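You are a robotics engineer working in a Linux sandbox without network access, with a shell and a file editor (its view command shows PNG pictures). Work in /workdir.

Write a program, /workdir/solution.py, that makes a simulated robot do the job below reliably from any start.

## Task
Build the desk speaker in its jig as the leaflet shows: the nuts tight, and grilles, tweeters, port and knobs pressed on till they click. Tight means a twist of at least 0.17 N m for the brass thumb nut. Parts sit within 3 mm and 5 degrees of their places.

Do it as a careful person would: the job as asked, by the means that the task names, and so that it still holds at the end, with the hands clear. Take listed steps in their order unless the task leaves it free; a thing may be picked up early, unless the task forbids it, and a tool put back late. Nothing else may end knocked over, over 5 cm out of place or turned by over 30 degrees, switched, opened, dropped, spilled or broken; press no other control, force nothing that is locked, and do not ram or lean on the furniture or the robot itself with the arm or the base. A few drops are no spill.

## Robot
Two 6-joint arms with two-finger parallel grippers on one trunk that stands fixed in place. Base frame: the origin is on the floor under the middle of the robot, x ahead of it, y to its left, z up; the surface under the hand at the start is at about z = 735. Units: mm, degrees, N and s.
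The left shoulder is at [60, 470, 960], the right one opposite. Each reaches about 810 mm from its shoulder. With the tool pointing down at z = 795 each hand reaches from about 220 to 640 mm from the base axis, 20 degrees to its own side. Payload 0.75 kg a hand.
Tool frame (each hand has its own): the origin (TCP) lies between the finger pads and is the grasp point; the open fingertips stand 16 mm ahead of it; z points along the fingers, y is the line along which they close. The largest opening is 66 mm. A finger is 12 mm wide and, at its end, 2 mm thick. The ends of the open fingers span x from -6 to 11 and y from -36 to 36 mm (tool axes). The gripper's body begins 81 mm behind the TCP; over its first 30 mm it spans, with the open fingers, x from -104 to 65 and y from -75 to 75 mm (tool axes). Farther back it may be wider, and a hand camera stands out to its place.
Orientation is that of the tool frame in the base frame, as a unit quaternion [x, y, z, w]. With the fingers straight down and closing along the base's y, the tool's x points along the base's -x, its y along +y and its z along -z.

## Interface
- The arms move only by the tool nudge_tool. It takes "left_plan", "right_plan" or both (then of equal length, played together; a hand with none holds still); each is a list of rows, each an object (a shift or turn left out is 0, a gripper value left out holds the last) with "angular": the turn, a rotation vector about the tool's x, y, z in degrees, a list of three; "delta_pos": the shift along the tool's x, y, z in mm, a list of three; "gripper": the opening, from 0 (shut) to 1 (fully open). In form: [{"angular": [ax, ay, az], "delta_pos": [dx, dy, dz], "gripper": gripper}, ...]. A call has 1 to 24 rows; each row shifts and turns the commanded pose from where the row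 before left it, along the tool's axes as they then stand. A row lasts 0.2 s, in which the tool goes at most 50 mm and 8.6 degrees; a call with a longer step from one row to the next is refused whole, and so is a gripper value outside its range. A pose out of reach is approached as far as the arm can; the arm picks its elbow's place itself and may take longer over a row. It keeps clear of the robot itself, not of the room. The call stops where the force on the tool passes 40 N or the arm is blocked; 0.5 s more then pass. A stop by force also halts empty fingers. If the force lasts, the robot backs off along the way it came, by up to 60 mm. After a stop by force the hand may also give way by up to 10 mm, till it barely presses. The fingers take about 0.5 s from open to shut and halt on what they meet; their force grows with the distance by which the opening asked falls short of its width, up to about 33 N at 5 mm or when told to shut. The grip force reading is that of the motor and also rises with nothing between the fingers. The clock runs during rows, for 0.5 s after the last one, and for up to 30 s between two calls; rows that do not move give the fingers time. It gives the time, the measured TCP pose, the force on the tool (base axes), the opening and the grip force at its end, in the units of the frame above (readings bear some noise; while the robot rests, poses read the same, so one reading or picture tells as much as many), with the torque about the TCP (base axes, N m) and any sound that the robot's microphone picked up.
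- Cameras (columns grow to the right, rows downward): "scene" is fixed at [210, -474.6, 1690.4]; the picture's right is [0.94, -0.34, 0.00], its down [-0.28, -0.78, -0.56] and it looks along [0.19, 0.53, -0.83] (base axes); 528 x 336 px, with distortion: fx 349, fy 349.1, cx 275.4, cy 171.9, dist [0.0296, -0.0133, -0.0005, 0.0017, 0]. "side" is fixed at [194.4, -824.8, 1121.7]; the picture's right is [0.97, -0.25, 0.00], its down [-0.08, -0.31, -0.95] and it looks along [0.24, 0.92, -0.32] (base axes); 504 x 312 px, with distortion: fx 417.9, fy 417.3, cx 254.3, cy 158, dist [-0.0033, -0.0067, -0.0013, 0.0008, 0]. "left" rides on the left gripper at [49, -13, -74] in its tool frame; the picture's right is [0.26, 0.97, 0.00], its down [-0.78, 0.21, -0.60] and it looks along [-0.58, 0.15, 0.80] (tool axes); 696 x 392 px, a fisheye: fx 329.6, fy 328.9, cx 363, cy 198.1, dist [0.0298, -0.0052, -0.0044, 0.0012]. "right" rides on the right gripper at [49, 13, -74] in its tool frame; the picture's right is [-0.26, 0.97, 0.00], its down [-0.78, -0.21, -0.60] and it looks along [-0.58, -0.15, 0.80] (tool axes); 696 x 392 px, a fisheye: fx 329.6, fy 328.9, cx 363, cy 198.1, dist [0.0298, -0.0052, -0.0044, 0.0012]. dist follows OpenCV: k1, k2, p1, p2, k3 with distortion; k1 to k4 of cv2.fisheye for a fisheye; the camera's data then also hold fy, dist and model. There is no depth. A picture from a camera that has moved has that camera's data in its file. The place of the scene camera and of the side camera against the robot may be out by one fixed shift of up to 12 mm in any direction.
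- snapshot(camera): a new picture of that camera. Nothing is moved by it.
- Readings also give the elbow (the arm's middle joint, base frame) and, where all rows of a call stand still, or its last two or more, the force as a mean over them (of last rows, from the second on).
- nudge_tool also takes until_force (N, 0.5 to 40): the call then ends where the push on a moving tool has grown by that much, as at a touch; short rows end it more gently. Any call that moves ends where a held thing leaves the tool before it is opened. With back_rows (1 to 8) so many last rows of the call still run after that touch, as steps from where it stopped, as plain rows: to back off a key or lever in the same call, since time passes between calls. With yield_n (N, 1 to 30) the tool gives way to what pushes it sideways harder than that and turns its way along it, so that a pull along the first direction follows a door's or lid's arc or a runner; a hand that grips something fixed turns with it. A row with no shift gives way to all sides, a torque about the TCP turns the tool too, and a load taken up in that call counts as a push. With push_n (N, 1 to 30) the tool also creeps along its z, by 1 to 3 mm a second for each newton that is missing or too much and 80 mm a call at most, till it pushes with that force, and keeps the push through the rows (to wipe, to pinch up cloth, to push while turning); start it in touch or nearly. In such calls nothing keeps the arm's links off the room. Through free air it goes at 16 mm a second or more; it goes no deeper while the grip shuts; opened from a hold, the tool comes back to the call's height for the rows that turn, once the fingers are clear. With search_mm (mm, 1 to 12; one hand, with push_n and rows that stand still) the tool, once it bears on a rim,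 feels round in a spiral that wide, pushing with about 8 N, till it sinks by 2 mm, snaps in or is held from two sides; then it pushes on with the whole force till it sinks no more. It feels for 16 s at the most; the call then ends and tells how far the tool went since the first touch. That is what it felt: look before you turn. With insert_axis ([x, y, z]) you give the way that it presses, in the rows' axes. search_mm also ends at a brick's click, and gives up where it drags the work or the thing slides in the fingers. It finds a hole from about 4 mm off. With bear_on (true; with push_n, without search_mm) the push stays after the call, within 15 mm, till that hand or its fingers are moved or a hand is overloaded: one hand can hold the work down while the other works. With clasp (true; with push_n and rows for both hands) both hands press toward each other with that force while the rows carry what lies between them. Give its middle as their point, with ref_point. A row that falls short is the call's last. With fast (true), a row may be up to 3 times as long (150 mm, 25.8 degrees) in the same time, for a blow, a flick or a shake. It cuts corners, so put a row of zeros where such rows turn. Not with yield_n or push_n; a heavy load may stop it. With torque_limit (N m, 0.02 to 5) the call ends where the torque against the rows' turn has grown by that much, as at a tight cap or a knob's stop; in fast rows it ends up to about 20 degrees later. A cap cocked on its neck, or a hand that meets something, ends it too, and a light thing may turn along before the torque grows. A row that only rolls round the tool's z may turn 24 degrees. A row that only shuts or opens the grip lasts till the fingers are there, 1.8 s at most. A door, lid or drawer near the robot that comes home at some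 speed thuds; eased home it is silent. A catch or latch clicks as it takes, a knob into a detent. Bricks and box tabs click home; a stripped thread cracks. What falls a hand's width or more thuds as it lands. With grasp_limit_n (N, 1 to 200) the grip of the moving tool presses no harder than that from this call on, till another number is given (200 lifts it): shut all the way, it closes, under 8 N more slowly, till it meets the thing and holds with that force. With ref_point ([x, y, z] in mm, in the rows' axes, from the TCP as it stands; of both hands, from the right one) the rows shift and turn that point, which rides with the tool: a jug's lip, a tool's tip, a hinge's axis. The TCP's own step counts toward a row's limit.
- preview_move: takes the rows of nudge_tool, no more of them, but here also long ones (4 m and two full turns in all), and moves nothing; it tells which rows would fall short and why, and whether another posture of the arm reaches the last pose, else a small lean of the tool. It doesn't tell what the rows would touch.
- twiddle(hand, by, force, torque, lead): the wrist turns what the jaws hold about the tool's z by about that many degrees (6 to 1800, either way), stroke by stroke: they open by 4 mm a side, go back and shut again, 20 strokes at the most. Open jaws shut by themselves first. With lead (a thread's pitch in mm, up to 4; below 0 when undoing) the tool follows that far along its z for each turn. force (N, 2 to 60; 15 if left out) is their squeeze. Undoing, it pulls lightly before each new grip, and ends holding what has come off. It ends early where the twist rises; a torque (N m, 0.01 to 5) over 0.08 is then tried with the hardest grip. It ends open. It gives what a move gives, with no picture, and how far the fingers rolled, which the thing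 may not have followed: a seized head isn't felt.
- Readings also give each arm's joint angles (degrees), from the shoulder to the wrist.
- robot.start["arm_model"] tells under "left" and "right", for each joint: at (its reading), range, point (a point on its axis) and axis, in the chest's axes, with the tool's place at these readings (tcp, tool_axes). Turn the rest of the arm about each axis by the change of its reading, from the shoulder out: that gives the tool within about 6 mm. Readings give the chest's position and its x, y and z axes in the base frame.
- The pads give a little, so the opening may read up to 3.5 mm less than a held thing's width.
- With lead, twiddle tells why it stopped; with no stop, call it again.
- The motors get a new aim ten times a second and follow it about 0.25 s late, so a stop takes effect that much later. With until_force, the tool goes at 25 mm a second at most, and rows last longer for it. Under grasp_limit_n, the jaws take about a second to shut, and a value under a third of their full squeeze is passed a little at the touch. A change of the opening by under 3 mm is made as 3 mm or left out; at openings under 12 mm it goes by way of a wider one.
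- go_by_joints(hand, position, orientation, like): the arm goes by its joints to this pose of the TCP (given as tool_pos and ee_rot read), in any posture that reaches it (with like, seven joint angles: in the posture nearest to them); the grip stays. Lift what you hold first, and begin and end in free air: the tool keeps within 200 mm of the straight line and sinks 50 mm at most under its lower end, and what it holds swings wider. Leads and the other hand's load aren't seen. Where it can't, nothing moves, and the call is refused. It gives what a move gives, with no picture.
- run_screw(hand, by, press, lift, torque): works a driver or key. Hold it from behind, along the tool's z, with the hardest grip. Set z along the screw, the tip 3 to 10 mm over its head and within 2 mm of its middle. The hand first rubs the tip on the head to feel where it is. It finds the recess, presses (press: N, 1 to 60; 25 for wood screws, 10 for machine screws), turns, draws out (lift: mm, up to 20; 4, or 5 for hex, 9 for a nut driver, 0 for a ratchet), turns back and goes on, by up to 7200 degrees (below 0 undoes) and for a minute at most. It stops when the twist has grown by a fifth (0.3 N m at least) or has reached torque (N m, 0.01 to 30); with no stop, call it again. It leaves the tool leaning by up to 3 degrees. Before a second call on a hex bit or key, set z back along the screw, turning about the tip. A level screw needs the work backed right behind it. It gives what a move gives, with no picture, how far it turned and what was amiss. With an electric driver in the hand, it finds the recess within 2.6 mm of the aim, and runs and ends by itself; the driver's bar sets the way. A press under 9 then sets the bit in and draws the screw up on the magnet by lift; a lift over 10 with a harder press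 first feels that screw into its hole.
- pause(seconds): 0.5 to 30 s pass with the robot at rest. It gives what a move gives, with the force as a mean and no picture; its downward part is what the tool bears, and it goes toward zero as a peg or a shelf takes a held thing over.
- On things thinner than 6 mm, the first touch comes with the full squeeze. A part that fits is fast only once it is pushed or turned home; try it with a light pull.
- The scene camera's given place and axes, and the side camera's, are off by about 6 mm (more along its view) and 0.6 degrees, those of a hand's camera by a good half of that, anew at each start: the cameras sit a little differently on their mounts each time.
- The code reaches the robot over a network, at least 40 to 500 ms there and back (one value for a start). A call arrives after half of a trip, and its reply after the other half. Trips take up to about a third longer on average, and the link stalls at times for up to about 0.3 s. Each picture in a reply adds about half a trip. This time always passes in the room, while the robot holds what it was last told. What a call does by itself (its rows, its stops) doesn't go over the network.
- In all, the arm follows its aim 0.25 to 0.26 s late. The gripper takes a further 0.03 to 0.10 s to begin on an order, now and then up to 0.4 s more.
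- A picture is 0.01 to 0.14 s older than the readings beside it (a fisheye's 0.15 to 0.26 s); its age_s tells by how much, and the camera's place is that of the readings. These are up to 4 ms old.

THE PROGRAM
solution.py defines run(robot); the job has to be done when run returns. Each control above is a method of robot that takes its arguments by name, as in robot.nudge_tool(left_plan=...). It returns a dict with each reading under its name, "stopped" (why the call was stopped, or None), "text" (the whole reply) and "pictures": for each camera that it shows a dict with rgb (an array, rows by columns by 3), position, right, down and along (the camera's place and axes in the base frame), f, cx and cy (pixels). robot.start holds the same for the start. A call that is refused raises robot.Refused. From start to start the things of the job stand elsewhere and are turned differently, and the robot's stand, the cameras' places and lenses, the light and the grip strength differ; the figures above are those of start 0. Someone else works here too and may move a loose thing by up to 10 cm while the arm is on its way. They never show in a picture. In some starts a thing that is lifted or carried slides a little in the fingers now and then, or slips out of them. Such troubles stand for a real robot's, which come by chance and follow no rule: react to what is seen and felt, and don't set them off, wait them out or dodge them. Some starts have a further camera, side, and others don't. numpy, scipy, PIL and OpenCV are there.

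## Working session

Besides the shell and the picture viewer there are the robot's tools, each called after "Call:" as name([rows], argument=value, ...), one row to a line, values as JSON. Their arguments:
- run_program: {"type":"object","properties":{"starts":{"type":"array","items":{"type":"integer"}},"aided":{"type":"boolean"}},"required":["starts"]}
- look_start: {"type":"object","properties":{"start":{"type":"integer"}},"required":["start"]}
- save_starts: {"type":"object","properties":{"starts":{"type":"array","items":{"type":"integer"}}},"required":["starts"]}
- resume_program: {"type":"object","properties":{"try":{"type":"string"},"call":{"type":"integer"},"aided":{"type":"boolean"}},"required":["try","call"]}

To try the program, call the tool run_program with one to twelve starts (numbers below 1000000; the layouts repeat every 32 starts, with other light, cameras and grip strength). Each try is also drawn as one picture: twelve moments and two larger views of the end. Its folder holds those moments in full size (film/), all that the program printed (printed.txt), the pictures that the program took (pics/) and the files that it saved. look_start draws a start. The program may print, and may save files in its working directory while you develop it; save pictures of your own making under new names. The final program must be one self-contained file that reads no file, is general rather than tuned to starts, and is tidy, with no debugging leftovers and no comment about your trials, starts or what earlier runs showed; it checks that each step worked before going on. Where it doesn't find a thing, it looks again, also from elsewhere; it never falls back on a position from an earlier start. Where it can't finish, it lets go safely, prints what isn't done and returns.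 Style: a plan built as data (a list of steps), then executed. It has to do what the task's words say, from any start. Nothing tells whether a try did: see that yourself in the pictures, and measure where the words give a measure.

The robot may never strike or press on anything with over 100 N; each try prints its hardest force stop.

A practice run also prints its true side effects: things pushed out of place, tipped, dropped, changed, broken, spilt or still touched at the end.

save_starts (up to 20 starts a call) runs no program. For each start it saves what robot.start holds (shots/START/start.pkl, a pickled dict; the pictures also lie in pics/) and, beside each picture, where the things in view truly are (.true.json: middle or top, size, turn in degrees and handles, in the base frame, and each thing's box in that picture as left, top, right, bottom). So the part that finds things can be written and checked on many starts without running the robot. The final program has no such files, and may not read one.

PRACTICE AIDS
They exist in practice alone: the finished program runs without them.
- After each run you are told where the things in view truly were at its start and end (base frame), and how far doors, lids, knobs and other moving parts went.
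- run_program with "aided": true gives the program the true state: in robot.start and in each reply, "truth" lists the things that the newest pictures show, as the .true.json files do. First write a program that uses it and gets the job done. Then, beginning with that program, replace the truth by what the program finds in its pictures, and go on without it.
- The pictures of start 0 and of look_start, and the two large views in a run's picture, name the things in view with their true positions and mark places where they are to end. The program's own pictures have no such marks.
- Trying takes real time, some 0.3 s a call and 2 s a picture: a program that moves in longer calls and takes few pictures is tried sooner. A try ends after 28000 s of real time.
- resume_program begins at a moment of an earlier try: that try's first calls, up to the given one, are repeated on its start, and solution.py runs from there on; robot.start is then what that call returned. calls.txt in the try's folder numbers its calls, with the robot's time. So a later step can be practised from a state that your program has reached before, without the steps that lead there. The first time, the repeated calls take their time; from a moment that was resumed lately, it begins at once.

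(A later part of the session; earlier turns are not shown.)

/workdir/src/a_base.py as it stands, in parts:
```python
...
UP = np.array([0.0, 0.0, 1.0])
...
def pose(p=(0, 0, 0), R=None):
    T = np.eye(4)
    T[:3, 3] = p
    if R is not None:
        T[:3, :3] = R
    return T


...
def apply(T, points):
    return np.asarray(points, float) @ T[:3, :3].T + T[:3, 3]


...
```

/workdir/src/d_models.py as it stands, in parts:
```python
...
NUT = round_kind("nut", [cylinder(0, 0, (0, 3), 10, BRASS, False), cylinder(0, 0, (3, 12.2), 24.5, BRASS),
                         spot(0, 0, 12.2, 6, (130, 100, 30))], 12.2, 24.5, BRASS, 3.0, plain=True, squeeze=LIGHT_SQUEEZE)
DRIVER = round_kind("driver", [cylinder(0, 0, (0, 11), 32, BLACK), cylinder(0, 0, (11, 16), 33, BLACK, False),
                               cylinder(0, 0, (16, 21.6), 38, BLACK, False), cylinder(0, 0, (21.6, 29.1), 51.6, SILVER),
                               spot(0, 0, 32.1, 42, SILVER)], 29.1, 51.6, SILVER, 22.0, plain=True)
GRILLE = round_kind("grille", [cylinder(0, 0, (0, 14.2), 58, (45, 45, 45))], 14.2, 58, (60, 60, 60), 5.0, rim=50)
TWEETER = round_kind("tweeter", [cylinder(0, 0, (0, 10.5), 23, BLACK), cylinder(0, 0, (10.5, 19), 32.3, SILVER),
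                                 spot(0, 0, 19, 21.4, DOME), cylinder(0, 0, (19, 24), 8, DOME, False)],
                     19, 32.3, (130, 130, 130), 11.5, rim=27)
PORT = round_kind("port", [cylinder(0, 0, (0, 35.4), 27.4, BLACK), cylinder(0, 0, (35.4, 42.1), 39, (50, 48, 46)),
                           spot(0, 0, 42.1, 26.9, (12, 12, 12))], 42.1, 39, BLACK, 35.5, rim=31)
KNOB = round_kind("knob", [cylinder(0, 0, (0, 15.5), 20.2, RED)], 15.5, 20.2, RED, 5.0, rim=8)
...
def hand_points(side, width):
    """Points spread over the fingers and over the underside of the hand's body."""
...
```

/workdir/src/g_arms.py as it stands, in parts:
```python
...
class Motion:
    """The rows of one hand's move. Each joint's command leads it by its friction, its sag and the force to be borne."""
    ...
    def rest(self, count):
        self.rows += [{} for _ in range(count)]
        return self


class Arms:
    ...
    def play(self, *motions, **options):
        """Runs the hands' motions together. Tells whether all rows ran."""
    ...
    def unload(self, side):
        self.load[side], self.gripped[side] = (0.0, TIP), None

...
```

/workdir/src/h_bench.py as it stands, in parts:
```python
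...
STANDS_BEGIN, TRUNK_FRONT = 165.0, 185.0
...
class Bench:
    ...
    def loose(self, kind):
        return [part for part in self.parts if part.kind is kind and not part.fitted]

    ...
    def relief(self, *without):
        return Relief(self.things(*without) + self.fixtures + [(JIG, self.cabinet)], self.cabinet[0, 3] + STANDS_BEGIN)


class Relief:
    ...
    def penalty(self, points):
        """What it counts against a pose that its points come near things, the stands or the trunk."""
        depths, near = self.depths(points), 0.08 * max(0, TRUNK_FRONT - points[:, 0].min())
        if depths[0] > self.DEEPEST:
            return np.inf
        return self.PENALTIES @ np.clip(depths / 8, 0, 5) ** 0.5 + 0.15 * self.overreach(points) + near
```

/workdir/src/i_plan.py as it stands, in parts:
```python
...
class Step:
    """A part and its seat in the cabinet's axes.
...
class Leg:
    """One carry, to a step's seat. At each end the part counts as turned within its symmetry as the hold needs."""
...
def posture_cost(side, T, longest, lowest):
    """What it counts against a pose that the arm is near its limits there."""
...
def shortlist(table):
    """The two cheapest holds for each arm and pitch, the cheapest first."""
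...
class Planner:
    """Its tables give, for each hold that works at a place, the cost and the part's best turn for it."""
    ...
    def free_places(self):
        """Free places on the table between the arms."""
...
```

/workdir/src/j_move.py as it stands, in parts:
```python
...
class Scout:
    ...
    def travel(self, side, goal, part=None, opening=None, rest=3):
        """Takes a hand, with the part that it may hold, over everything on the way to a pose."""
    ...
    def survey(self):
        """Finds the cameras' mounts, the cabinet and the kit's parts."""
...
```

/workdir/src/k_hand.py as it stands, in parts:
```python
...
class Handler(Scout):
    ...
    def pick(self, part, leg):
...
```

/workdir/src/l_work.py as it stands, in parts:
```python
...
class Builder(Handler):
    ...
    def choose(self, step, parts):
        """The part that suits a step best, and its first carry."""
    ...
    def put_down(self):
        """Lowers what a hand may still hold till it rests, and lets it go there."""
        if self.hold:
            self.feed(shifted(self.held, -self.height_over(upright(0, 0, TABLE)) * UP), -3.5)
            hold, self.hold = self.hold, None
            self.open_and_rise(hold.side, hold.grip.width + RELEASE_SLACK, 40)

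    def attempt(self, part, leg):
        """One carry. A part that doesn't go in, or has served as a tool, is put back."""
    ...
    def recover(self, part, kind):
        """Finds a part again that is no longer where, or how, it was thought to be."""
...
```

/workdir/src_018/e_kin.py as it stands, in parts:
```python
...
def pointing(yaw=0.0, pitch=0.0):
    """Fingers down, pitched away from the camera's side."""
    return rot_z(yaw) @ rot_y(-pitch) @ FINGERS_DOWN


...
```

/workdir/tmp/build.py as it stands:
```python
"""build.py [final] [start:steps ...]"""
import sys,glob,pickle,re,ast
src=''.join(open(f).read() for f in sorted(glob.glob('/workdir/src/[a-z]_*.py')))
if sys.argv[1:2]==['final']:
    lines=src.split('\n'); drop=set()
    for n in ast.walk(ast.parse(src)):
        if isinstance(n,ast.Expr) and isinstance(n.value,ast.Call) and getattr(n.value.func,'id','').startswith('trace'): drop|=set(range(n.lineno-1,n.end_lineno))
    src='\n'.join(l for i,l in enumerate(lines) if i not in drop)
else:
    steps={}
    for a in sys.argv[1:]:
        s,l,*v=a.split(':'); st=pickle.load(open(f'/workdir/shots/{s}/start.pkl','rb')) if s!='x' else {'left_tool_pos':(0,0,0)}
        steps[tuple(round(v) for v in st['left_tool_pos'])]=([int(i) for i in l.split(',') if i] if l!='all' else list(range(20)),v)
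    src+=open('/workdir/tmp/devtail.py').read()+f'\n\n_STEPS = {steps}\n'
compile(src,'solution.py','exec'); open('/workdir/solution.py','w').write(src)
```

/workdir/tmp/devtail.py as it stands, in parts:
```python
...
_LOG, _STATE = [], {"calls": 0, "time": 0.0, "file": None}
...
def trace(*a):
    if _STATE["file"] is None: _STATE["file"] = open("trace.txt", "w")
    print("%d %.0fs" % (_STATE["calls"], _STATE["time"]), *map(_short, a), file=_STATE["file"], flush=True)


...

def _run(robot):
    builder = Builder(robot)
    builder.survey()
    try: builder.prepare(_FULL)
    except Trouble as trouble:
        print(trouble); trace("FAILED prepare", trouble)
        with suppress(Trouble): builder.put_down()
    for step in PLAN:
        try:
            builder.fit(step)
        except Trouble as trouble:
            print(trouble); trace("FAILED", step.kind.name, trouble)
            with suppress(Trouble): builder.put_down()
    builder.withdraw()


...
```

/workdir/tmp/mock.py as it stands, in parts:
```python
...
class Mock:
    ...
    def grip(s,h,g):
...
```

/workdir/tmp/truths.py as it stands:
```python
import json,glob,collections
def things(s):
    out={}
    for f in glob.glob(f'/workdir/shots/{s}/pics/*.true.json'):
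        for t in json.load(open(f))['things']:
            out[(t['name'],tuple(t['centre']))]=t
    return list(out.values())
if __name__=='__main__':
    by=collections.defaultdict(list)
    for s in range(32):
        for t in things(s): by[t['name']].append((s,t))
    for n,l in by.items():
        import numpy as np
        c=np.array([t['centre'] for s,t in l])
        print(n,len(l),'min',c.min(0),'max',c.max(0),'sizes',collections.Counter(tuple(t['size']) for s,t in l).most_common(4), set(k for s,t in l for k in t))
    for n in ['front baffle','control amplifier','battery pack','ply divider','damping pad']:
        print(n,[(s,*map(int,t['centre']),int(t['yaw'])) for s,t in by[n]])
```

```bash
cd /workdir/tmp; ls ../shots | tr '\n' ' '; cat > e5.py <<'E'
s=open('devtail.py').read()
s=s.replace('''def _run(robot):
    builder = Builder(robot)
    builder.survey()
''','''def _variant_drop():
    _STATE["limit"], _STATE["drop"] = 1000, True


def _drop_test(builder):
    arms, bench = builder.arms, builder.bench
    rng = np.random.default_rng(int(sum(arms.robot.start["left_tool_pos"])))
    kinds = [NUT, DRIVER, GRILLE, PORT, TWEETER, KNOB]
    for kind in [kinds[i] for i in rng.permutation(6)]:
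        try:
            options = []
            for part in bench.loose(kind):
                planner = Planner(bench, part)
                taking, places = planner.taking(planner.holds, part.T), [T for T in planner.free_places() if T[0, 3] > TRUNK_FRONT + 85][:5]
                for hold in shortlist(taking):
                    for T, yaw, pitch in product(places, range(-90, 91, 30), (70, 55, 40)):
                        U = pose(T[:3, 3] + 75 * UP, pointing(yaw, pitch))
                        options.append((taking[hold][0] + posture_cost(hold.side, U, *planner.limits[hold.side]) + 0.1 * abs(pitch - hold.pitch - 65)
                                        + planner.relief.penalty(apply(U, hand_points(hold.side, 66))), part, hold, taking[hold][1], U, pitch))
            cost, part, hold, turn, U, pitch = min(options, key=lambda o: o[0])
            trace("DROP", kind.name, cost, hold.side, hold.pitch, pitch, U[:3, 3])
            builder.pick(part, Leg(0, hold, None, turn, pose()))
            builder.travel(hold.side, U, part)
            arms.unload(hold.side)
            arms.play(Motion(arms, hold.side).grip(66).rest(8))
            part = builder.recover(part, kind)
            for _ in range(4):
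                if part.kind is kind: break
                try: builder.attempt(*builder.choose(Step(kind, (0, 0, 0)), [part]))
                except Trouble as trouble: trace("TROUBLE", kind.name, trouble)
                part = builder.recover(part, kind)
            trace("RESULT", part.kind.name, part.T[:3, 3])
        except (Trouble, ValueError) as trouble:
            trace("FAILED", kind.name, trouble)
            with suppress(Trouble): builder.put_down()


def _run(robot):
    builder = Builder(robot)
    builder.survey()
    if _STATE.get("drop"): return _drop_test(builder)
''')
open('devtail.py','w').write(s)
E
python e5.py; python build.py 4::drop; sed -n 1,200p mock.py | grep -n "argv\|_STEPS\|PLAN" ; timeout 550 python mock.py 4 2>&1 | tail -12 | cut -c1-200; grep -E "^[0-9]+ [0-9]+s (LEG|LOST|TROUBLE|FAILED|SWEEP|DROP|RESULT)" /tmp/mock/trace.txt | cut -c1-150
```

```text
0 1 10 11 12 13 14 15 16 17 18 19 2 20 21 22 23 24 25 26 27 28 29 3 30 31 4 5 6 7 8 9 44:            for st in PLAN:
71:    m=Mock(int(sys.argv[1]))
72:    if sys.argv[2:]: PLAN=[PLAN[int(i)] for i in sys.argv[2].split(',')]
robot 238 s, real 98 s, 131 calls
18 35s DROP nut 2.13 right 0 70 [315.5 -20.0 810.0]
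35 65s RESULT nut [331.5 -19.2 734.8]
35 65s DROP knob 2.27 right 0 70 [290.5 -40.0 810.0]
53 97s RESULT knob [308.8 -39.2 734.9]
53 97s DROP port 2.06 right 0 70 [315.5 -80.0 810.0]
72 130s RESULT port [356.5 -102.6 735.1]
72 130s DROP driver 2.41 right -10 55 [340.5 160.0 810.0]
93 168s RESULT driver [367.3 175.2 735.1]
93 168s DROP tweeter 2.06 right 0 70 [315.5 -80.0 810.0]
113 205s RESULT tweeter [336.8 -91.4 735.1]
113 205s DROP grille 2.30 right 0 70 [340.5 -200.0 810.0]
131 238s RESULT grille [350.2 -215.2 735.4]
```

```bash
cd /workdir; ls; wc -l src/*; cat tmp/build.py; cat tmp/devtail.py
```

```text
pics
runs
shots
solution.py
src
src_008
src_013
src_014
src_015
src_016
src_017
src_018
start0
tmp
   107 src/a_base.py
   195 src/b_shape.py
   165 src/c_view.py
   223 src/d_models.py
   166 src/e_kin.py
   102 src/f_find.py
   266 src/g_arms.py
   226 src/h_bench.py
   206 src/i_plan.py
   101 src/i_sweep.py
   246 src/j_move.py
   228 src/k_hand.py
   402 src/l_work.py
    44 src/m_run.py
  2677 total
"""build.py [final] [start:steps ...]"""
import sys,glob,pickle,re,ast
src=''.join(open(f).read() for f in sorted(glob.glob('/workdir/src/[a-z]_*.py')))
if sys.argv[1:2]==['final']:
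    lines=src.split('\n'); drop=set()
    for n in ast.walk(ast.parse(src)):
        if isinstance(n,ast.Expr) and isinstance(n.value,ast.Call) and getattr(n.value.func,'id','').startswith('trace'): drop|=set(range(n.lineno-1,n.end_lineno))
    src='\n'.join(l for i,l in enumerate(lines) if i not in drop)
else:
    steps={}
    for a in sys.argv[1:]:
        s,l,*v=a.split(':'); st=pickle.load(open(f'/workdir/shots/{s}/start.pkl','rb')) if s!='x' else {'left_tool_pos':(0,0,0)}
        steps[tuple(round(v) for v in st['left_tool_pos'])]=([int(i) for i in l.split(',') if i] if l!='all' else list(range(20)),v)
    src+=open('/workdir/tmp/devtail.py').read()+f'\n\n_STEPS = {steps}\n'
compile(src,'solution.py','exec'); open('/workdir/solution.py','w').write(src)


# ---- development only ----
import pickle as _pickle, traceback as _traceback, time as _time
np.set_printoptions(suppress=True, precision=2, linewidth=250)
_LOG, _STATE = [], {"calls": 0, "time": 0.0, "file": None}


def _short(x):
    if isinstance(x, (float, np.floating)): return "%.2f" % x
    if isinstance(x, np.ndarray): return "[" + " ".join("%.1f" % v if abs(v) >= 10 else "%.2f" % v for v in x.ravel()) + "]"
    if isinstance(x, tuple): return "(" + " ".join(map(_short, x)) + ")"
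    return str(x)


def trace(*a):
    if _STATE["file"] is None: _STATE["file"] = open("trace.txt", "w")
    print("%d %.0fs" % (_STATE["calls"], _STATE["time"]), *map(_short, a), file=_STATE["file"], flush=True)


def trace_fit(tag, view, things, others=()):
    im = (255 * (np.clip(view.image, 0, 255) / 255.) ** .8 * np.where(view.free, 1, .8)[..., None]).astype(np.uint8)[..., ::-1]
    z = cv2.warpAffine(im, np.array([[2, 0, 0], [0, 2, 0]], float), (1392, 784), flags=cv2.INTER_CUBIC)
    for sh, T in things:
        rows, st = sh.seen(view, T, [o for o in others if o[1] is not T], most=5000)
        if not len(rows): continue
        px, n = view.normals(apply(T, rows[:, :3]), rows[:, 3:6] @ T[:3, :3].T); off, m = view.edge_offsets(px, n, st, 2)
        for p, o, k in zip(px, off, m):
            cv2.circle(z, tuple(np.rint(p * 32).astype(int)), 18, (0, 255, 0) if abs(o) < 1 and k > .02 else (255, 0, 255), -1, cv2.LINE_AA, 4)
    cv2.imwrite("o%04d_%s.jpg" % (_STATE["calls"], tag), z, [cv2.IMWRITE_JPEG_QUALITY, 85])
    _LOG.append(dict(fit=tag, call=_STATE["calls"], side=view.side, q=view.q, cam=view.T, tool=view.tool, poses=[T for _, T in things]))


class _Proxy:
    def __init__(self, robot):
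        self._robot, self.start, self.Refused = robot, robot.start, robot.Refused
        _LOG.append(dict(start=self._slim(robot.start)))

    @staticmethod
    def _slim(r):
        r = dict(r)
        if r.get("pictures"): r["pictures"] = {c: {k: v for k, v in p.items() if k != "rgb"} for c, p in r["pictures"].items()}
        return r

    def __getattr__(self, name):
        def call(**kw):
            _STATE["calls"] += 1
            if _STATE["time"] > _STATE.get("limit", 2750): raise RuntimeError("time limit")
            try: r = getattr(self._robot, name)(**kw)
            except self.Refused as e:
                trace("REFUSED", name, str(e)[:200]); _LOG.append(dict(name=name, kw=kw, refused=str(e))); raise
            _STATE["time"] = r.get("time", _STATE["time"])
            _LOG.append(dict(name=name, kw=kw, reply=self._slim(r)))
            odd = [l for l in r["text"].split("\n") if l and not (l.startswith(("left_", "right_", "chest", "time", "stops so far")) or "joints allow" in l)]
            if name != "snapshot" and (odd or r.get("stopped")): trace("SAID", name, r.get("stopped"), " | ".join(odd)[:420])
            return r
        return call


_FULL = list(PLAN)


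def _variant_short():
    _STATE["limit"] = 900


def _variant_drop():
    _STATE["limit"], _STATE["drop"] = 1000, True


def _drop_test(builder):
    arms, bench = builder.arms, builder.bench
    rng = np.random.default_rng(int(sum(arms.robot.start["left_tool_pos"])))
    kinds = [NUT, DRIVER, GRILLE, PORT, TWEETER, KNOB]
    for kind in [kinds[i] for i in rng.permutation(6)]:
        try:
            options = []
            for part in bench.loose(kind):
                planner = Planner(bench, part)
                taking, places = planner.taking(planner.holds, part.T), [T for T in planner.free_places() if T[0, 3] > TRUNK_FRONT + 85][:5]
                for hold in shortlist(taking):
                    for T, yaw, pitch in product(places, range(-90, 91, 30), (70, 55, 40)):
                        U = pose(T[:3, 3] + 75 * UP, pointing(yaw, pitch))
                        options.append((taking[hold][0] + posture_cost(hold.side, U, *planner.limits[hold.side]) + 0.1 * abs(pitch - hold.pitch - 65)
                                        + planner.relief.penalty(apply(U, hand_points(hold.side, 66))), part, hold, taking[hold][1], U, pitch))
            cost, part, hold, turn, U, pitch = min(options, key=lambda o: o[0])
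            trace("DROP", kind.name, cost, hold.side, hold.pitch, pitch, U[:3, 3])
            builder.pick(part, Leg(0, hold, None, turn, pose()))
            builder.travel(hold.side, U, part)
            arms.unload(hold.side)
            arms.play(Motion(arms, hold.side).grip(66).rest(8))
            part = builder.recover(part, kind)
            for _ in range(4):
                if part.kind is kind: break
                try: builder.attempt(*builder.choose(Step(kind, (0, 0, 0)), [part]))
                except Trouble as trouble: trace("TROUBLE", kind.name, trouble)
                part = builder.recover(part, kind)
            trace("RESULT", part.kind.name, part.T[:3, 3])
        except (Trouble, ValueError) as trouble:
            trace("FAILED", kind.name, trouble)
            with suppress(Trouble): builder.put_down()


def _run(robot):
    builder = Builder(robot)
    builder.survey()
    if _STATE.get("drop"): return _drop_test(builder)
    try: builder.prepare(_FULL)
    except Trouble as trouble:
        print(trouble); trace("FAILED prepare", trouble)
        with suppress(Trouble): builder.put_down()
    for step in PLAN:
        try:
            builder.fit(step)
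        except Trouble as trouble:
            print(trouble); trace("FAILED", step.kind.name, trouble)
            with suppress(Trouble): builder.put_down()
    builder.withdraw()


def run(robot):
    global PLAN
    key = tuple(round(v) for v in robot.start["left_tool_pos"])
    near = [k for k in _STEPS if np.abs(np.subtract(k, key)).max() < 3] or [k for k in _STEPS if k == (0, 0, 0)]
    if near:
        PLAN = [PLAN[i] for i in _STEPS[near[0]][0]]
        for name in _STEPS[near[0]][1]: globals()['_variant_' + name]()
    began = _time.time()
    try: _run(_Proxy(robot))
    except Exception: print(_traceback.format_exc()[-900:])
    finally:
        print("robot %.0f s, real %.0f s, %d calls" % (_STATE["time"], _time.time() - began, _STATE["calls"]))
        _pickle.dump(_LOG, open("log.pkl", "wb"))
```

```bash
cd /workdir; cat src/k_hand.py src/l_work.py src/m_run.py
```

```text
# ---------------------------------------------------------------------------------------------
# Taking a part, and feeling it into its seat
# ---------------------------------------------------------------------------------------------

CAUGHT = 2.4  # a part that stays this far above where it was sent has caught on something
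SCRUB_FORCE, SCRUB_DRAG = 2.6, 2.0
WALL_FORCE = 0.35
LONGEST_DESCENT = 24.0  # of the open fingers, before it is checked that nothing is in their way
PRESSED_IN = 1.8  # by this much the readings take a hand to be too low after it has pressed
MOST_PIVOT = 10.0  # of a round part between the fingers
LANES = (0, 1.5, 0, -1.5, -3, -1, 1, 3, 1, -2)


class Handler(Scout):
    @property
    def held(self):
        """The pose of the held part."""
        return self.arms.tool(self.hold.side) @ inv(self.hold.G)

    @property
    def foot(self):
        """The middle of the held part's underside, in tool axes."""
        return inv(self.hold.G)[:3, 3]

    @property
    def missed(self):
        """Whether the fingers have shut on nothing."""
        return self.arms.width(self.hold.side) < 0.6 * self.hold.grip.width

    def height_over(self, T):
        return (self.held - T)[2, 3]

    def felt(self, target):
        """The target, shifted level to under the held part."""
        return shifted(target, (self.held - target)[:3, 3] * (1, 1, 0))

    def carry(self, T, speed, rest=2):
        """Takes the held part to a pose. Tells whether nothing stopped it."""
        return self.arms.go(self.hold.side, T @ self.hold.G, speed, rest=rest)

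    def settle(self, T):
        """Brings the held part over a pose more closely than one move does."""
        aim = T
        for _ in range(4):
            ran = self.carry(aim, CREEP)
            miss = (T - self.held)[:3, 3] * (1, 1, 0)
            trace("settle", twist_between(T, self.held, T[:3, 3]))
            if not ran or np.linalg.norm(miss) < 0.6:
                return
            aim = shifted(aim, 0.4 * miss)

    def grasp(self, part, hold, goal):
        """Brings the open fingers down to a pose and shuts them on the part. Tells whether they hold it."""
        arms, kind, side, width = self.arms, part.kind, hold.side, hold.grip.width
        clear = (arms.tool(side) - goal)[2, 3]
        for height in np.linspace(clear, 0, int(clear / LONGEST_DESCENT) + 2)[1:]:
            arms.go(side, lifted(goal, height), 2 * CREEP, rest=2)
            miss = (inv(lifted(goal, height)) @ arms.tool(side))[:3, 3]
            trace("down", miss)
            if miss[2] < (-6 if height else -4):
                arms.rise(side, clear - height + 7)
                return False
        arms.play(Motion(arms, side).grip(0), grasp_limit_n=kind.squeeze)
        trace("shut", arms.width(side), arms.reply[side + "_grip_force"], (inv(goal) @ arms.tool(side))[:3, 3])
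        if not 0.6 * width < arms.width(side) < width + 3:
            self.open_and_rise(side, max(width, arms.width(side)) + RELEASE_SLACK, clear + 7)
            return False
        self.hold, hold.G = hold, hold.G @ pose(miss * (1, 0, 1))
        arms.load[side], arms.gripped[side] = (kind.weight, apply(inv(hold.G), kind.middle)), arms.width(side)
        return True

    def pick(self, part, leg):
        arms, hold, kind, side = self.arms, leg.hold, part.kind, leg.hold.side
        part.T, arms.anchored[side] = part.T @ leg.first_turn, False
        self.bench.awkward.append(part.T @ hold.G)
        found = self.sight(self.look_over(part, hold), part, 30, 6.0)
        if found:
            self.close_in(side, lifted(part.T @ hold.G, kind.height - hold.grip.point[2] + 8), hold.grip.width + PICK_SLACK)
            found = not (kind.round or kind.tilt) or self.sight(arms.look(side), part, 10, 2.0)
        if not (found and self.grasp(part, hold, part.T @ hold.G)):
            raise Lost("the fingers did not get hold of it" if found else "it is not where it was")
        self.bench.awkward.pop()
        hold.G, hold.planned = leg.last_turn @ hold.G, leg.last_turn @ hold.planned
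        arms.rise(side, 25)

    def open_and_rise(self, side, opening, height):
        """Eases off whatever the hand bears, opens it and lifts it clear."""
        arms = self.arms
        arms.unload(side)
        here = arms.tool(side)
        motion = Motion(arms, side).to(here).rest(1).grip(opening)
        arms.play(motion.through(sum(paced(arms.path(side, here, lifted(here, height)), GENTLE), [])))

    def let_go(self, part):
        hold, part.T, self.hold = self.hold, self.held, None
        top = max(part.T[2, 3] + part.kind.height, self.bench.relief(part).top_under(part.T[:3, 3]))
        self.open_and_rise(hold.side, hold.grip.width + RELEASE_SLACK,
                           top + 10 - apply(self.arms.tool(hold.side), TIP)[2])

    def feed(self, target, floor, free=()):
        """Lowers the held part by steps to a height over a pose, with long ones through the free heights.

        Tells whether it got there without catching."""
        while True:
            height = self.height_over(target)
            stride = min(14, height - free[0]) if free and free[0] + 4.5 < height < free[1] else 4.5
            height = max(floor, height - stride)
            ran = self.carry(lifted(target, height), max(CREEP, stride / 2))
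            trace("feed", height, twist_between(target, self.held, target[:3, 3]))
            if not ran or self.height_over(target) > height + CAUGHT:
                return False
            if height == floor:
                return True

    def rubbing(self, target, radius, lanes):
        """Rubs the held part about on what it has caught on. Gives lane by lane its sinking and its last stroke's length.

        The arm is stiff only toward its shoulder, so the strokes go that way while their lane drifts aside."""
        side, caught = self.hold.side, self.height_over(target)
        if not self.arms.anchored[side]:
            return
        self.arms.play(Motion(self.arms, side).to(lifted(target, caught) @ self.hold.G, -SCRUB_FORCE * UP, self.foot).rest(2))
        trace("lean", twist_between(target, self.held, target[:3, 3]))
        yield caught - self.height_over(target), np.inf
        out = unit((target[:3, 3] - SHOULDER[side]) * (1, 1, 0))
        aside = np.cross(UP, out)
        lane, bias, last = (self.held - target)[:3, 3] @ aside, 0.0, np.inf
        for count, goal in enumerate(lanes):
            motion = Motion(self.arms, side)
            turn = upright(0, 0, 0, np.degrees(1.2 / radius) * np.sin(2.4 * count) if radius else 0)
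            for row in range(9):
                way = (-1) ** (count + row // 3)
                swing = way * (2 * (row % 3) - 1) / 3 * (1.6 + 0.12 * count)
                T = shifted(target, swing * out + (bias + lane + (goal - lane) * (row + 1) / 9) * aside + caught * UP)
                motion.to(T @ turn @ self.hold.G, way * SCRUB_DRAG * out - SCRUB_FORCE * UP, self.foot)
            if not (self.arms.anchored[side] and self.arms.play(motion)):
                return
            offset = (self.held - target)[:3, 3]
            trace("scrub", goal, offset @ aside, offset @ out, offset[2], twist_between(target, self.held, target[:3, 3])[3:])
            yield caught - offset[2], abs(offset @ out - last)
            lane, bias, last = goal, np.clip(bias + 0.6 * (goal - offset @ aside), -4, 4), offset @ out

    def work_down(self, kind, target, floor, enough, free=(), entry=0):
        """Feeds the held part down, rubbing it about where it catches above the height that is enough.

        Gives the pose that it then is over, or None where it doesn't go on.
        A round part that is past its entry is rubbed only a little, as that tips it."""
        aimed = target
        for _ in range(6):
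            if self.feed(target, floor, free) or self.height_over(target) <= enough:
                return target
            count = 0 if kind is DIVIDER else 4 if kind.round and self.height_over(target) < entry - 2.5 else len(LANES)
            lanes = self.rubbing((aimed + target) / 2, 0 if kind.round else kind.radius, LANES[:count])
            if not any(sinking > 2 for sinking, _ in lanes):
                return self.felt(target) if self.height_over(target) <= enough else None
            target = self.felt(target)
        return None

    def line_up(self, part, step):
        """Brings the held part to just over its first touch. Gives the pose that it is to be let go at, as seen."""
        seen = None
        for _ in range(4):
            view = self.arms.look(self.hold.side)
            self.see_held(view, part)
            if part.kind.round and angle_between(self.hold.G, self.hold.planned) > MOST_PIVOT:
                raise Trouble("it has tipped between the fingers")
            fit = self.see_host(view)
            if fit and (seen is None or fit.count > seen.count / 2):
                seen = fit
            if seen is None:
                raise Trouble("the cabinet does not show")
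            ready = lifted(seen.T @ step.release @ step.slant.pose(), step.entry + 6)
            miss = twist_between(self.held, ready, ready[:3, 3])
            trace("line up", miss)
            if np.linalg.norm(miss[:2]) < 3 and -8 < miss[2] < 2.5 and np.linalg.norm(miss[3:]) < 2.0:
                break
            self.carry(ready, GENTLE, rest=3)
        return seen.T @ step.release

    def dip(self, part, step, target):
        """Puts the part's lowest corner in, brings that up to the walls, and rights the part about it.

        Gives the seat's pose as felt, or None where the corner doesn't go in."""
        slant, depth = step.slant, step.entry - step.slant.depth
        if slant is SQUARE:
            return target
        if self.work_down(part.kind, target @ slant.pose(), depth, depth + CAUGHT) is None:
            return None
        off_wall = unit(target[:3, :3] @ slant.shift)
        aside = np.cross(UP, off_wall)
        target = shifted(target, apply(self.held - target @ slant.pose(), slant.corner) @ aside * aside)
        trace("corner in", twist_between(target @ slant.pose(), self.held, apply(target, slant.corner) + depth * UP))
        poses = [lifted(target @ slant.pose(*shares), depth) @ self.hold.G for shares in slant.righting]
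        self.arms.play(Motion(self.arms, self.hold.side).through(poses, -WALL_FORCE * off_wall, self.foot).rest(2))
        trace("dipped", twist_between(target, self.held, target[:3, 3] + depth * UP))
        return self.felt(target)

    def insert(self, part, step):
        """Works the held part down into its seat, with a new look for each try. Gives the seat's pose as seen."""
        for _ in range(3):
            aimed = self.line_up(part, step)
            target = self.dip(part, step, aimed)
            if target is not None:
                target = self.work_down(part.kind, target, -2.0, min(7.5, 0.58 * step.entry), (8, step.entry - 7),
                                        step.entry)
            if target is not None:
                return aimed
            self.back_out(aimed, step)
        raise Trouble("it does not go in")

    def back_out(self, target, step):
        self.arms.rise(self.hold.side, step.entry + 12 - self.height_over(target), 2 * CREEP, rest=3)
        self.arms.anchor(self.hold.side)

    def square(self, part):
        """Levels a divider in the grip, and feels how far it stands out, by pressing its edge on the cabinet's end wall."""
        hold, side = self.hold, self.hold.side
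        hold.G = turned(hold.G, hold.planned[:3, :3] @ hold.G[:3, :3].T, apply(hold.G, PINCH))
        wall = self.bench.cabinet @ pose((0, MIRROR[side] * END_WALL, RIM))
        self.travel(side, lifted(wall, 18) @ hold.G, part)
        self.feed(wall, -16.0, (6, 30))
        self.arms.press(side, (9,), PINCH, 8 * wall[:3, 0])
        trace("squared", twist_between(wall, self.held, wall[:3, 3]))
        if abs(self.height_over(wall)) < 18:
            hold.G = lifted(hold.G, self.height_over(wall) + PRESSED_IN)
        self.arms.rise(side, 20)


# ---------------------------------------------------------------------------------------------
# Fixing the parts
# ---------------------------------------------------------------------------------------------

GRIP_PRESSES, TIP_PRESSES = (11, 17), (14, 22, 28, 33)
THREAD_LEAD, THREAD_BEGINS = 0.85, 6.1
FREE_STROKE, MOST_DRIFT, FIRST_TURN_FORCE = 5.0, 2.5, 4.0
IDLE_TWIST, BEARING_TWIST = 0.06, 0.1
# The twist is read with some scatter: a nut is tight once one reading has reached the first of these, or two the second, ...
TIGHT_TWISTS = (0.35, 0.3, 0.27, 0.25, 0.23, 0.22, 0.21, 0.2)
FIRM_SQUEEZE = 14
SLOT_AIMS = (0, 2, -2, 4, -4)
FAR_END_LOW = pose(R=rot_y(1))  # pushed near its other end, a divider can't jam that way round
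PAD_TOP, PAD_GAP, PAD_SLACKS = 23.5, 49.5, (1.2, 1.3, 1.5, 1.7, 2.0, 2.4, 2.8)
SWEEP_SPEED = 6.0
MOST_TRIES, MOST_SWEEPS = 12, 5


def sits(kind, seat, T, slack, most_turn=5.0):
    """Whether a part at T counts as in its seat, as far as one picture can tell."""
    twist = twist_between(seat, T, apply(seat, kind.middle))
    aside, turn, tilt = (np.linalg.norm(twist[axes]) for axes in ([0, 1], [3, 4, 5], [3, 4]))
    return aside < slack and abs(twist[2]) < 3.7 and turn < most_turn and np.radians(tilt) * kind.radius < 5


def tight(twists):
    return any(twist >= least for twist, least in zip(sorted(twists, reverse=True), TIGHT_TWISTS))


class Builder(Handler):
    def set_down(self, part, step):
        self.see_held(self.arms.look(self.hold.side), part)
        target = self.bench.cabinet @ step.seat
        self.feed(target, -3.5, (4, 40))
        target = self.felt(target)
        self.let_go(part)
        part.T = target

    def tip_down(self, part, step):
        self.feed(self.bench.cabinet @ step.seat, -2.0, (4, 40))
        self.let_go(part)

    def sweep(self, part, step):
        """Lowers the amplifier into the lane and pushes along it, as long as the hand keeps up."""
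        arms, side, cabinet = self.arms, self.hold.side, self.bench.cabinet
        self.see_held(arms.look(side), part)
        if not self.feed(cabinet @ step.release, SWEEP_HEIGHT, (18, RIM + 20)):
            raise Trouble("it does not get down behind the cabinet")
        runs = np.linspace(0, step.length, int(step.length / SWEEP_SPEED) + 2)[1:]
        for stage in np.array_split(runs, len(runs) // 7 + 1):
            poses = [cabinet @ step.along(run, SWEEP_HEIGHT) for run in stage]
            ran = arms.play(Motion(arms, side).through([T @ self.hold.G for T in poses]).rest(1))
            lag = step.way * (poses[-1] - self.held)[1, 3]
            trace("sweep", stage[-1], twist_between(poses[-1], self.held, poses[-1][:3, 3]), arms.reply[side + "_force"])
            if not ran or lag > SWEEP_GAP:
                break
        self.carry(shifted(self.held, -SWEEP_GAP * step.way * cabinet[:3, 1]), 2 * CREEP, rest=0)
        arms.rise(side, 30)

    def find_seated(self, part, step, hold):
< truncated lines 291-398 >
... return
        raise Trouble("it does not click")

    def swing(self, motion, T, start, end, force=NO_FORCE):
        """Adds the rows that turn the hand clockwise about a nut at T, from one angle to another."""
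        def path(s):
            return T @ upright(0, 0, 0, -start - s * (end - start)) @ self.hold.G
        speed = 22 - 0.2 * abs(self.hold.pitch)
        return motion.through(sum(paced(path, TRAVEL, speed), []), force, self.foot)

    def stroke(self, T, start, force, squeeze):
        """Turns the nut at T from an angle to the stroke's end. Gives its axis as it has drawn the hand aside, or None."""
        arms, side, before = self.arms, self.hold.side, self.held
        across = unit(arms.tool(side)[:3, 1] * (1, 1, 0))
        motion = self.swing(Motion(arms, side, True).grip(0), T, start, self.hold.stroke, -force * UP)
        ran = arms.play(motion.rest(2), grasp_limit_n=squeeze)
        drawn, along, turn = (self.held - before)[:3, 3], np.cross(across, UP), np.radians(self.hold.stroke)
        trace("stroke", (T - self.bench.cabinet)[2, 3] - FACE, arms.twist(side), drawn, arms.width(side))
        if not ran or start or self.missed:
            return None
        off = drawn @ along / (1 - np.cos(turn))
        return before[:3, 3] + off * along + (drawn @ across - off * np.sin(turn)) * across

    def find_stud(self, part, step):
        """Sets the nut on its stud and rubs it about till the stud holds it, or the thread's jolt stops the arm.

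        Gives its seat's pose as seen."""
        arms, side = self.arms, self.hold.side
        for _ in range(3):
            target = self.line_up(part, step)
            arms.unload(side)
            self.settle(lifted(target, step.entry + 2.5))
            if arms.anchored[side]:
                self.feed(target, 3.0)
            trace("dropped", twist_between(target, self.held, target[:3, 3]), arms.width(side))
            if any(stroke < FREE_STROKE for _, stroke in self.rubbing(target, 0, LANES)) or not arms.anchored[side]:
                if self.missed or self.height_over(target) < step.entry + 6:
                    return target
            self.back_out(target, step)
            if self.missed:
                raise Lost("it slipped out of the fingers")
        raise Trouble("it does not get on its stud")

    def regrip(self, T, angle):
        """Opens the fingers and turns them back round the nut, by way of the free air after a stop or a miss."""
        arms, side, opening = self.arms, self.hold.side, self.hold.grip.width + PICK_SLACK
        if arms.anchored[side] and not self.missed:
            arms.play(self.swing(Motion(arms, side, True).grip(opening), T, angle, 0).rest(2))
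            if arms.anchored[side] and abs(self.height_over(T)) < 3.5:
                return
        arms.play(Motion(arms, side).grip(opening))
        arms.rise(side, 20)
        arms.anchor(side, anew=True)
        self.carry(lifted(T, 20), TRAVEL)
        self.carry(T, 2 * CREEP, rest=3)

    def tighten(self, T, idle):
        """Turns the nut on by small steps in the hardest grip, as long as it may be bearing and the fingers stay on it.

        idle: the twist that the wrist reads on a free nut. Gives the angle, and the twists beyond that."""
        arms, side, stroke = self.arms, self.hold.side, self.hold.stroke
        for squeeze in (NUT.squeeze, FULL_SQUEEZE):
            arms.play(Motion(arms, side).grip(0), grasp_limit_n=squeeze)
        angle, twists, gripped = 0.0, [0.0], self.held
        while arms.anchored[side] and angle < (stroke if max(twists) > BEARING_TWIST else min(50, stroke)):
            angle += 4 if twists[-1] > BEARING_TWIST else 10
            if arms.play(Motion(arms, side).to(T @ upright(0, 0, 0, -angle) @ self.hold.G).rest(1)) and not self.missed:
                twists.append(arms.twist(side) - idle)
            trace("tighten", angle, arms.twist(side) - idle, twist_between(T, self.held, T[:3, 3]), arms.width(side))
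            gripped = self.held if angle <= 10 else gripped
            if self.missed or tight(twists) or (max(twists) > BEARING_TWIST and distance(self.held, gripped) > MOST_DRIFT):
                break
        return angle, twists

    def nut_rise(self, part, seat, missed):
        """How much higher than thought the nut stands on its stud, as far as one picture is to be believed."""
        seen = self.see_seated(self.arms.look(self.hold.side), part, seat)
        if distance(*seen) > 7 if seen else missed:
            self.let_go(part)
            raise Lost("it has fallen off its stud")
        return 0.7 * (seen[1] - seen[0])[2, 3] if seen else 0

    def run_down(self, part, step, seat, height, angle=0, axes=()):
        """Turns the nut down stroke by stroke in a light grip. Near the end each stroke begins by tightening.

        angle: how far the hand is turned so far. axes: where the nut's axis has been felt."""
        arms, hold, side, stroke = self.arms, self.hold, self.hold.side, self.hold.stroke
        hold.G, idle, twists, axes = hold.planned, [IDLE_TWIST], [], list(axes)
        for count in range(5000 // stroke + 6):
            felt = np.median([axis for axis in axes if axis is not None] or [seat[:3, 3]], axis=0)
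            centred, missed = shifted(seat, (felt - seat[:3, 3]) * min(1, stroke / 180) * (1, 1, 0)), self.missed
            trace("centred", (centred - seat)[:2, 3])
            self.regrip(lifted(centred, height), angle)
            if missed or count % (450 // stroke) == 0:
                height += self.nut_rise(part, lifted(step.seat, height), missed)
            T, angle, latest = lifted(centred, np.clip(height, 0, step.entry)), 0, [0.0]
            if height < 2 or count * stroke > 2600 or missed:
                angle, latest = self.tighten(T, np.median(idle))
            twists += latest
            if tight(twists):
                return self.let_go(part)
            if angle < stroke and arms.anchored[side] and not self.missed and max(latest) < 1.6 * BEARING_TWIST:
                axes.append(self.stroke(T, angle, SCRUB_FORCE * (height > 5), FIRM_SQUEEZE if angle else NUT.squeeze))
                idle += [arms.twist(side)] * (axes[-1] is not None)
                angle = stroke
            height = max(0, height - THREAD_LEAD * angle / 360)
        self.let_go(part)
        raise Trouble("it does not get tight")

    def screw_on(self, part, step):
        """Puts the nut on its stud, gives it a first turn before the fingers open, and runs it down."""
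        target, side = self.find_stud(part, step), self.hold.side
        if not self.arms.anchored[side]:
            return self.run_down(part, step, target, THREAD_BEGINS)
        seat = self.felt(target)
        axis = self.stroke(lifted(seat, self.height_over(target)), 0, FIRST_TURN_FORCE, NUT.squeeze)
        self.run_down(part, step, seat, THREAD_BEGINS - 1, self.hold.stroke, [axis])

    def resume(self, part, step):
        """Goes on with a nut that stands on its stud already."""
        planner = Planner(self.bench, part)
        holds = planner.giving(planner.holds, step)
        if not holds:
            raise Trouble("the nut is out of reach")
        hold = min(holds, key=lambda hold: holds[hold][0])
        hold.G = hold.planned = holds[hold][1] @ hold.G
        seat, T = self.find_seated(part, step, hold)
        self.close_in(hold.side, lifted(seat, 30) @ hold.G, hold.grip.width + PICK_SLACK)
        host, self.hold = self.see_host(self.arms.look(hold.side), part), hold
        seat, height = host.T @ step.seat if host else seat, np.clip((T - seat)[2, 3], 0, THREAD_BEGINS)
        self.carry(lifted(seat, height), 2 * CREEP)
        self.run_down(part, step, seat, height)

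    def choose(self, step, parts):
        """The part that suits a step best, and its first carry."""
        seat = self.bench.cabinet @ step.seat
        part, leg = min(((part, Planner(self.bench, part).first_leg(step)) for part in parts),
                        key=lambda pair: pair[1].cost + distance(pair[0].T, seat) / 300)
        if leg.hold is None:
            raise Trouble(f"the {step.kind.name} is out of reach")
        trace("LEG", step.kind.name, leg.cost, leg.step.finish, leg.hold.side, leg.hold.pitch, leg.hold.stroke, part.T[:3, 3],
              yaw_and_tilt(part.T @ leg.first_turn @ leg.hold.G)[0], (self.bench.cabinet @ leg.step.seat)[:3, 3],
              yaw_and_tilt(self.bench.cabinet @ leg.step.release @ leg.last_turn @ leg.hold.G)[0])
        return part, leg

    def put_back(self, part, T):
        """Takes the held part back to where it was picked up."""
        self.travel(self.hold.side, lifted(T, 25) @ self.hold.planned, part)
        self.see_held(self.arms.look(self.hold.side), part)
        tipped = twist_between(T, self.held, T[:3, 3])[3:] * part.kind.round
        self.work_down(part.kind, turned(T, rot(tipped / 2), T[:3, 3]), -3.5, 7)
        self.let_go(part)
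        part.T = T

    def put_down(self):
        """Lowers what a hand may still hold till it rests, and lets it go there."""
        if self.hold:
            self.feed(shifted(self.held, -self.height_over(upright(0, 0, TABLE)) * UP), -3.5)
            hold, self.hold = self.hold, None
            self.open_and_rise(hold.side, hold.grip.width + RELEASE_SLACK, 40)

    def attempt(self, part, leg):
        """One carry. A part that doesn't go in, or has served as a tool, is put back."""
        self.pick(part, leg)
        source = part.T @ inv(leg.last_turn)
        try:
            self.travel(leg.hold.side, leg.step.approach(self.bench.cabinet) @ leg.hold.G, part)
            getattr(self, leg.step.finish)(part, leg.step)
        except Lost:
            raise
        except Trouble:
            if self.hold:
                self.bench.awkward.append(self.bench.cabinet @ leg.step.release @ leg.hold.planned)
                self.put_back(part, source)
            raise
        if self.hold:
            self.put_back(part, source)

    def recover(self, part, kind):
        """Finds a part again that is no longer where, or how, it was thought to be."""
        near = (self.held if self.hold else part.T)[:3, 3]
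        if self.hold and self.arms.gripped[self.hold.side]:
            with suppress(Lost):
                self.put_down()
        self.hold = None
        self.bench.parts.remove(part)
        return self.look_for(kind, near)

    def perform(self, step):
        """Does a step, trying again with the same part where something goes wrong. Gives the part."""
        parts, self.bench.awkward = self.bench.loose(step.kind) or [self.look_for(step.kind)], []
        for _ in range(MOST_TRIES):
            part, leg = self.choose(step, parts)
            lost = part.kind is not step.kind
            try:
                if part.kind is NUT and distance(part.T, self.bench.cabinet @ step.seat) < 4:
                    self.resume(part, step)
                    return part
                self.attempt(part, leg)
                if leg.step is step:
                    return part
            except Trouble as trouble:
                trace("LOST" if isinstance(trouble, Lost) else "TROUBLE", step.kind.name, trouble)
                lost = lost or isinstance(trouble, Lost) or self.hold
            parts = [self.recover(part, step.kind) if lost else part]
        raise Trouble(f"the {step.kind.name} could not be brought to its place")

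    def prepare(self, plan):
        """Bares the battery, and sweeps out what lies behind the cabinet, where the fingers would not get at them."""
        bench = self.bench
        if step := uncovering(bench):
            self.perform(step)
            bench.find_parts([self.look_along(side) for side in SIDES])
        for _ in range(MOST_SWEEPS):
            step = best_sweep(bench, plan)
            if step is None:
                break
            trace("SWEEP", step.way, yaw_of(step.seat), step.seat[:2, 3], step.length, [(part.kind.name, T[:2, 3].round().tolist()) for part, T in step.loads.items()])
            self.perform(step)
            bench.parts = [part for part in bench.parts if part not in step.loads]
            bench.find_parts([self.look_along(side) for side in SIDES])
        self.bench.awkward = []

    def fit(self, step):
        self.bench.mark_fitted(self.perform(step), step.seat)

    def withdraw(self):
        """Takes both hands clear."""
        with suppress(Trouble):
            self.put_down()
        for side in SIDES:
            with suppress(Trouble):
                self.travel(side, parking(side), rest=0)


# ---------------------------------------------------------------------------------------------
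# The plan, in the leaflet's order
# ---------------------------------------------------------------------------------------------

# The fingers have room beside the battery only while they lean away from the near wall.
LEANING = Slant((18.5, 0, 0), (0, 15, 0), (-0.7, 0, 0))
# A pad is let fall the last bit, from a hand that leans away from the divider.
PAD_RELEASES = {s: Slant((0, 0, 0), (-4 * s, 0, 0), (0, 0, 12)) for s in SIGNS}
TO_THE_WALL = [(1, 0.5), (1, 0), (1, -0.2), (0.85, -0.2), (0.7, -0.3)]
BATTERY_CORNER = Slant((18.5, 33, 0), (-4, 0, 0), (-2, -3, 0), 5,
                       TO_THE_WALL + [(0.55, -0.4), (0.4, -0.5), (0.2, -0.5), (0, -0.5)])
# A divider's far end swings to and fro as it comes down, to find its slot.
DIVIDER_CORNER = Slant((-60.4, 0, 0), (0, -8, 0), (2.5, 0, 0), 11,
                       TO_THE_WALL + [(0.6 - 0.6 * row / 16, -0.6, 2 * np.sin(row * np.pi / 4)) for row in range(17)])

PLAN = [
    Step(BATTERY, (-26, 0, FLOOR), 7.5, "lay_in", release=LEANING, slant=BATTERY_CORNER, hover=(0, 0, 28)),
    Step(AMPLIFIER, (31, 0, FLOOR), 9.0, "lay_in", hover=(-3, 0, 28)),
    Step(DIVIDER, (0, -42, FLOOR), 61.0, "slide_in", slant=DIVIDER_CORNER, stop=(0, 42, FLOOR)),
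    Step(DIVIDER, (0, 42, FLOOR), 61.0, "slide_in", slant=DIVIDER_CORNER),
    *[Step(PAD, (0, s * 84.5, FLOOR), 49.0, "bed_down", release=PAD_RELEASES[s]) for s in (-1, 1)],
    Step(BAFFLE, (0, 0, RIM), 20.0, "lay_in", hover=(36, 0, 28), slack=8),
    *[Step(NUT, (x, y, FACE), 8.3, "screw_on", hover=(0, 0, 22)) for x, y in STUDS],
    *[Step(DRIVER, (-18, y, FACE - 21), 21.0, "lay_in") for y in (78, -78)],
    *[Step(GRILLE, (-18, y, FACE), 9.0, "click_in") for y in (78, -78)],
    Step(PORT, (-26, 0, FACE - 35.4), 35.4, "click_in"),
    *[Step(TWEETER, (38, y, FACE - 10.5), 10.5, "click_in") for y in (78, -78)],
    *[Step(KNOB, (39, y, FACE + 1), 13.0, "click_in") for y in (16, -16)],
]


def run(robot):
    builder, left = Builder(robot), list(PLAN)
    try:
        builder.survey()
        builder.prepare(PLAN)
        while left:
            builder.fit(left[0])
            left.pop(0)
    except Trouble as trouble:
        print(f"Stopped: {trouble}. Not fitted: {', '.join(step.kind.name for step in left)}.")
    builder.withdraw()
```

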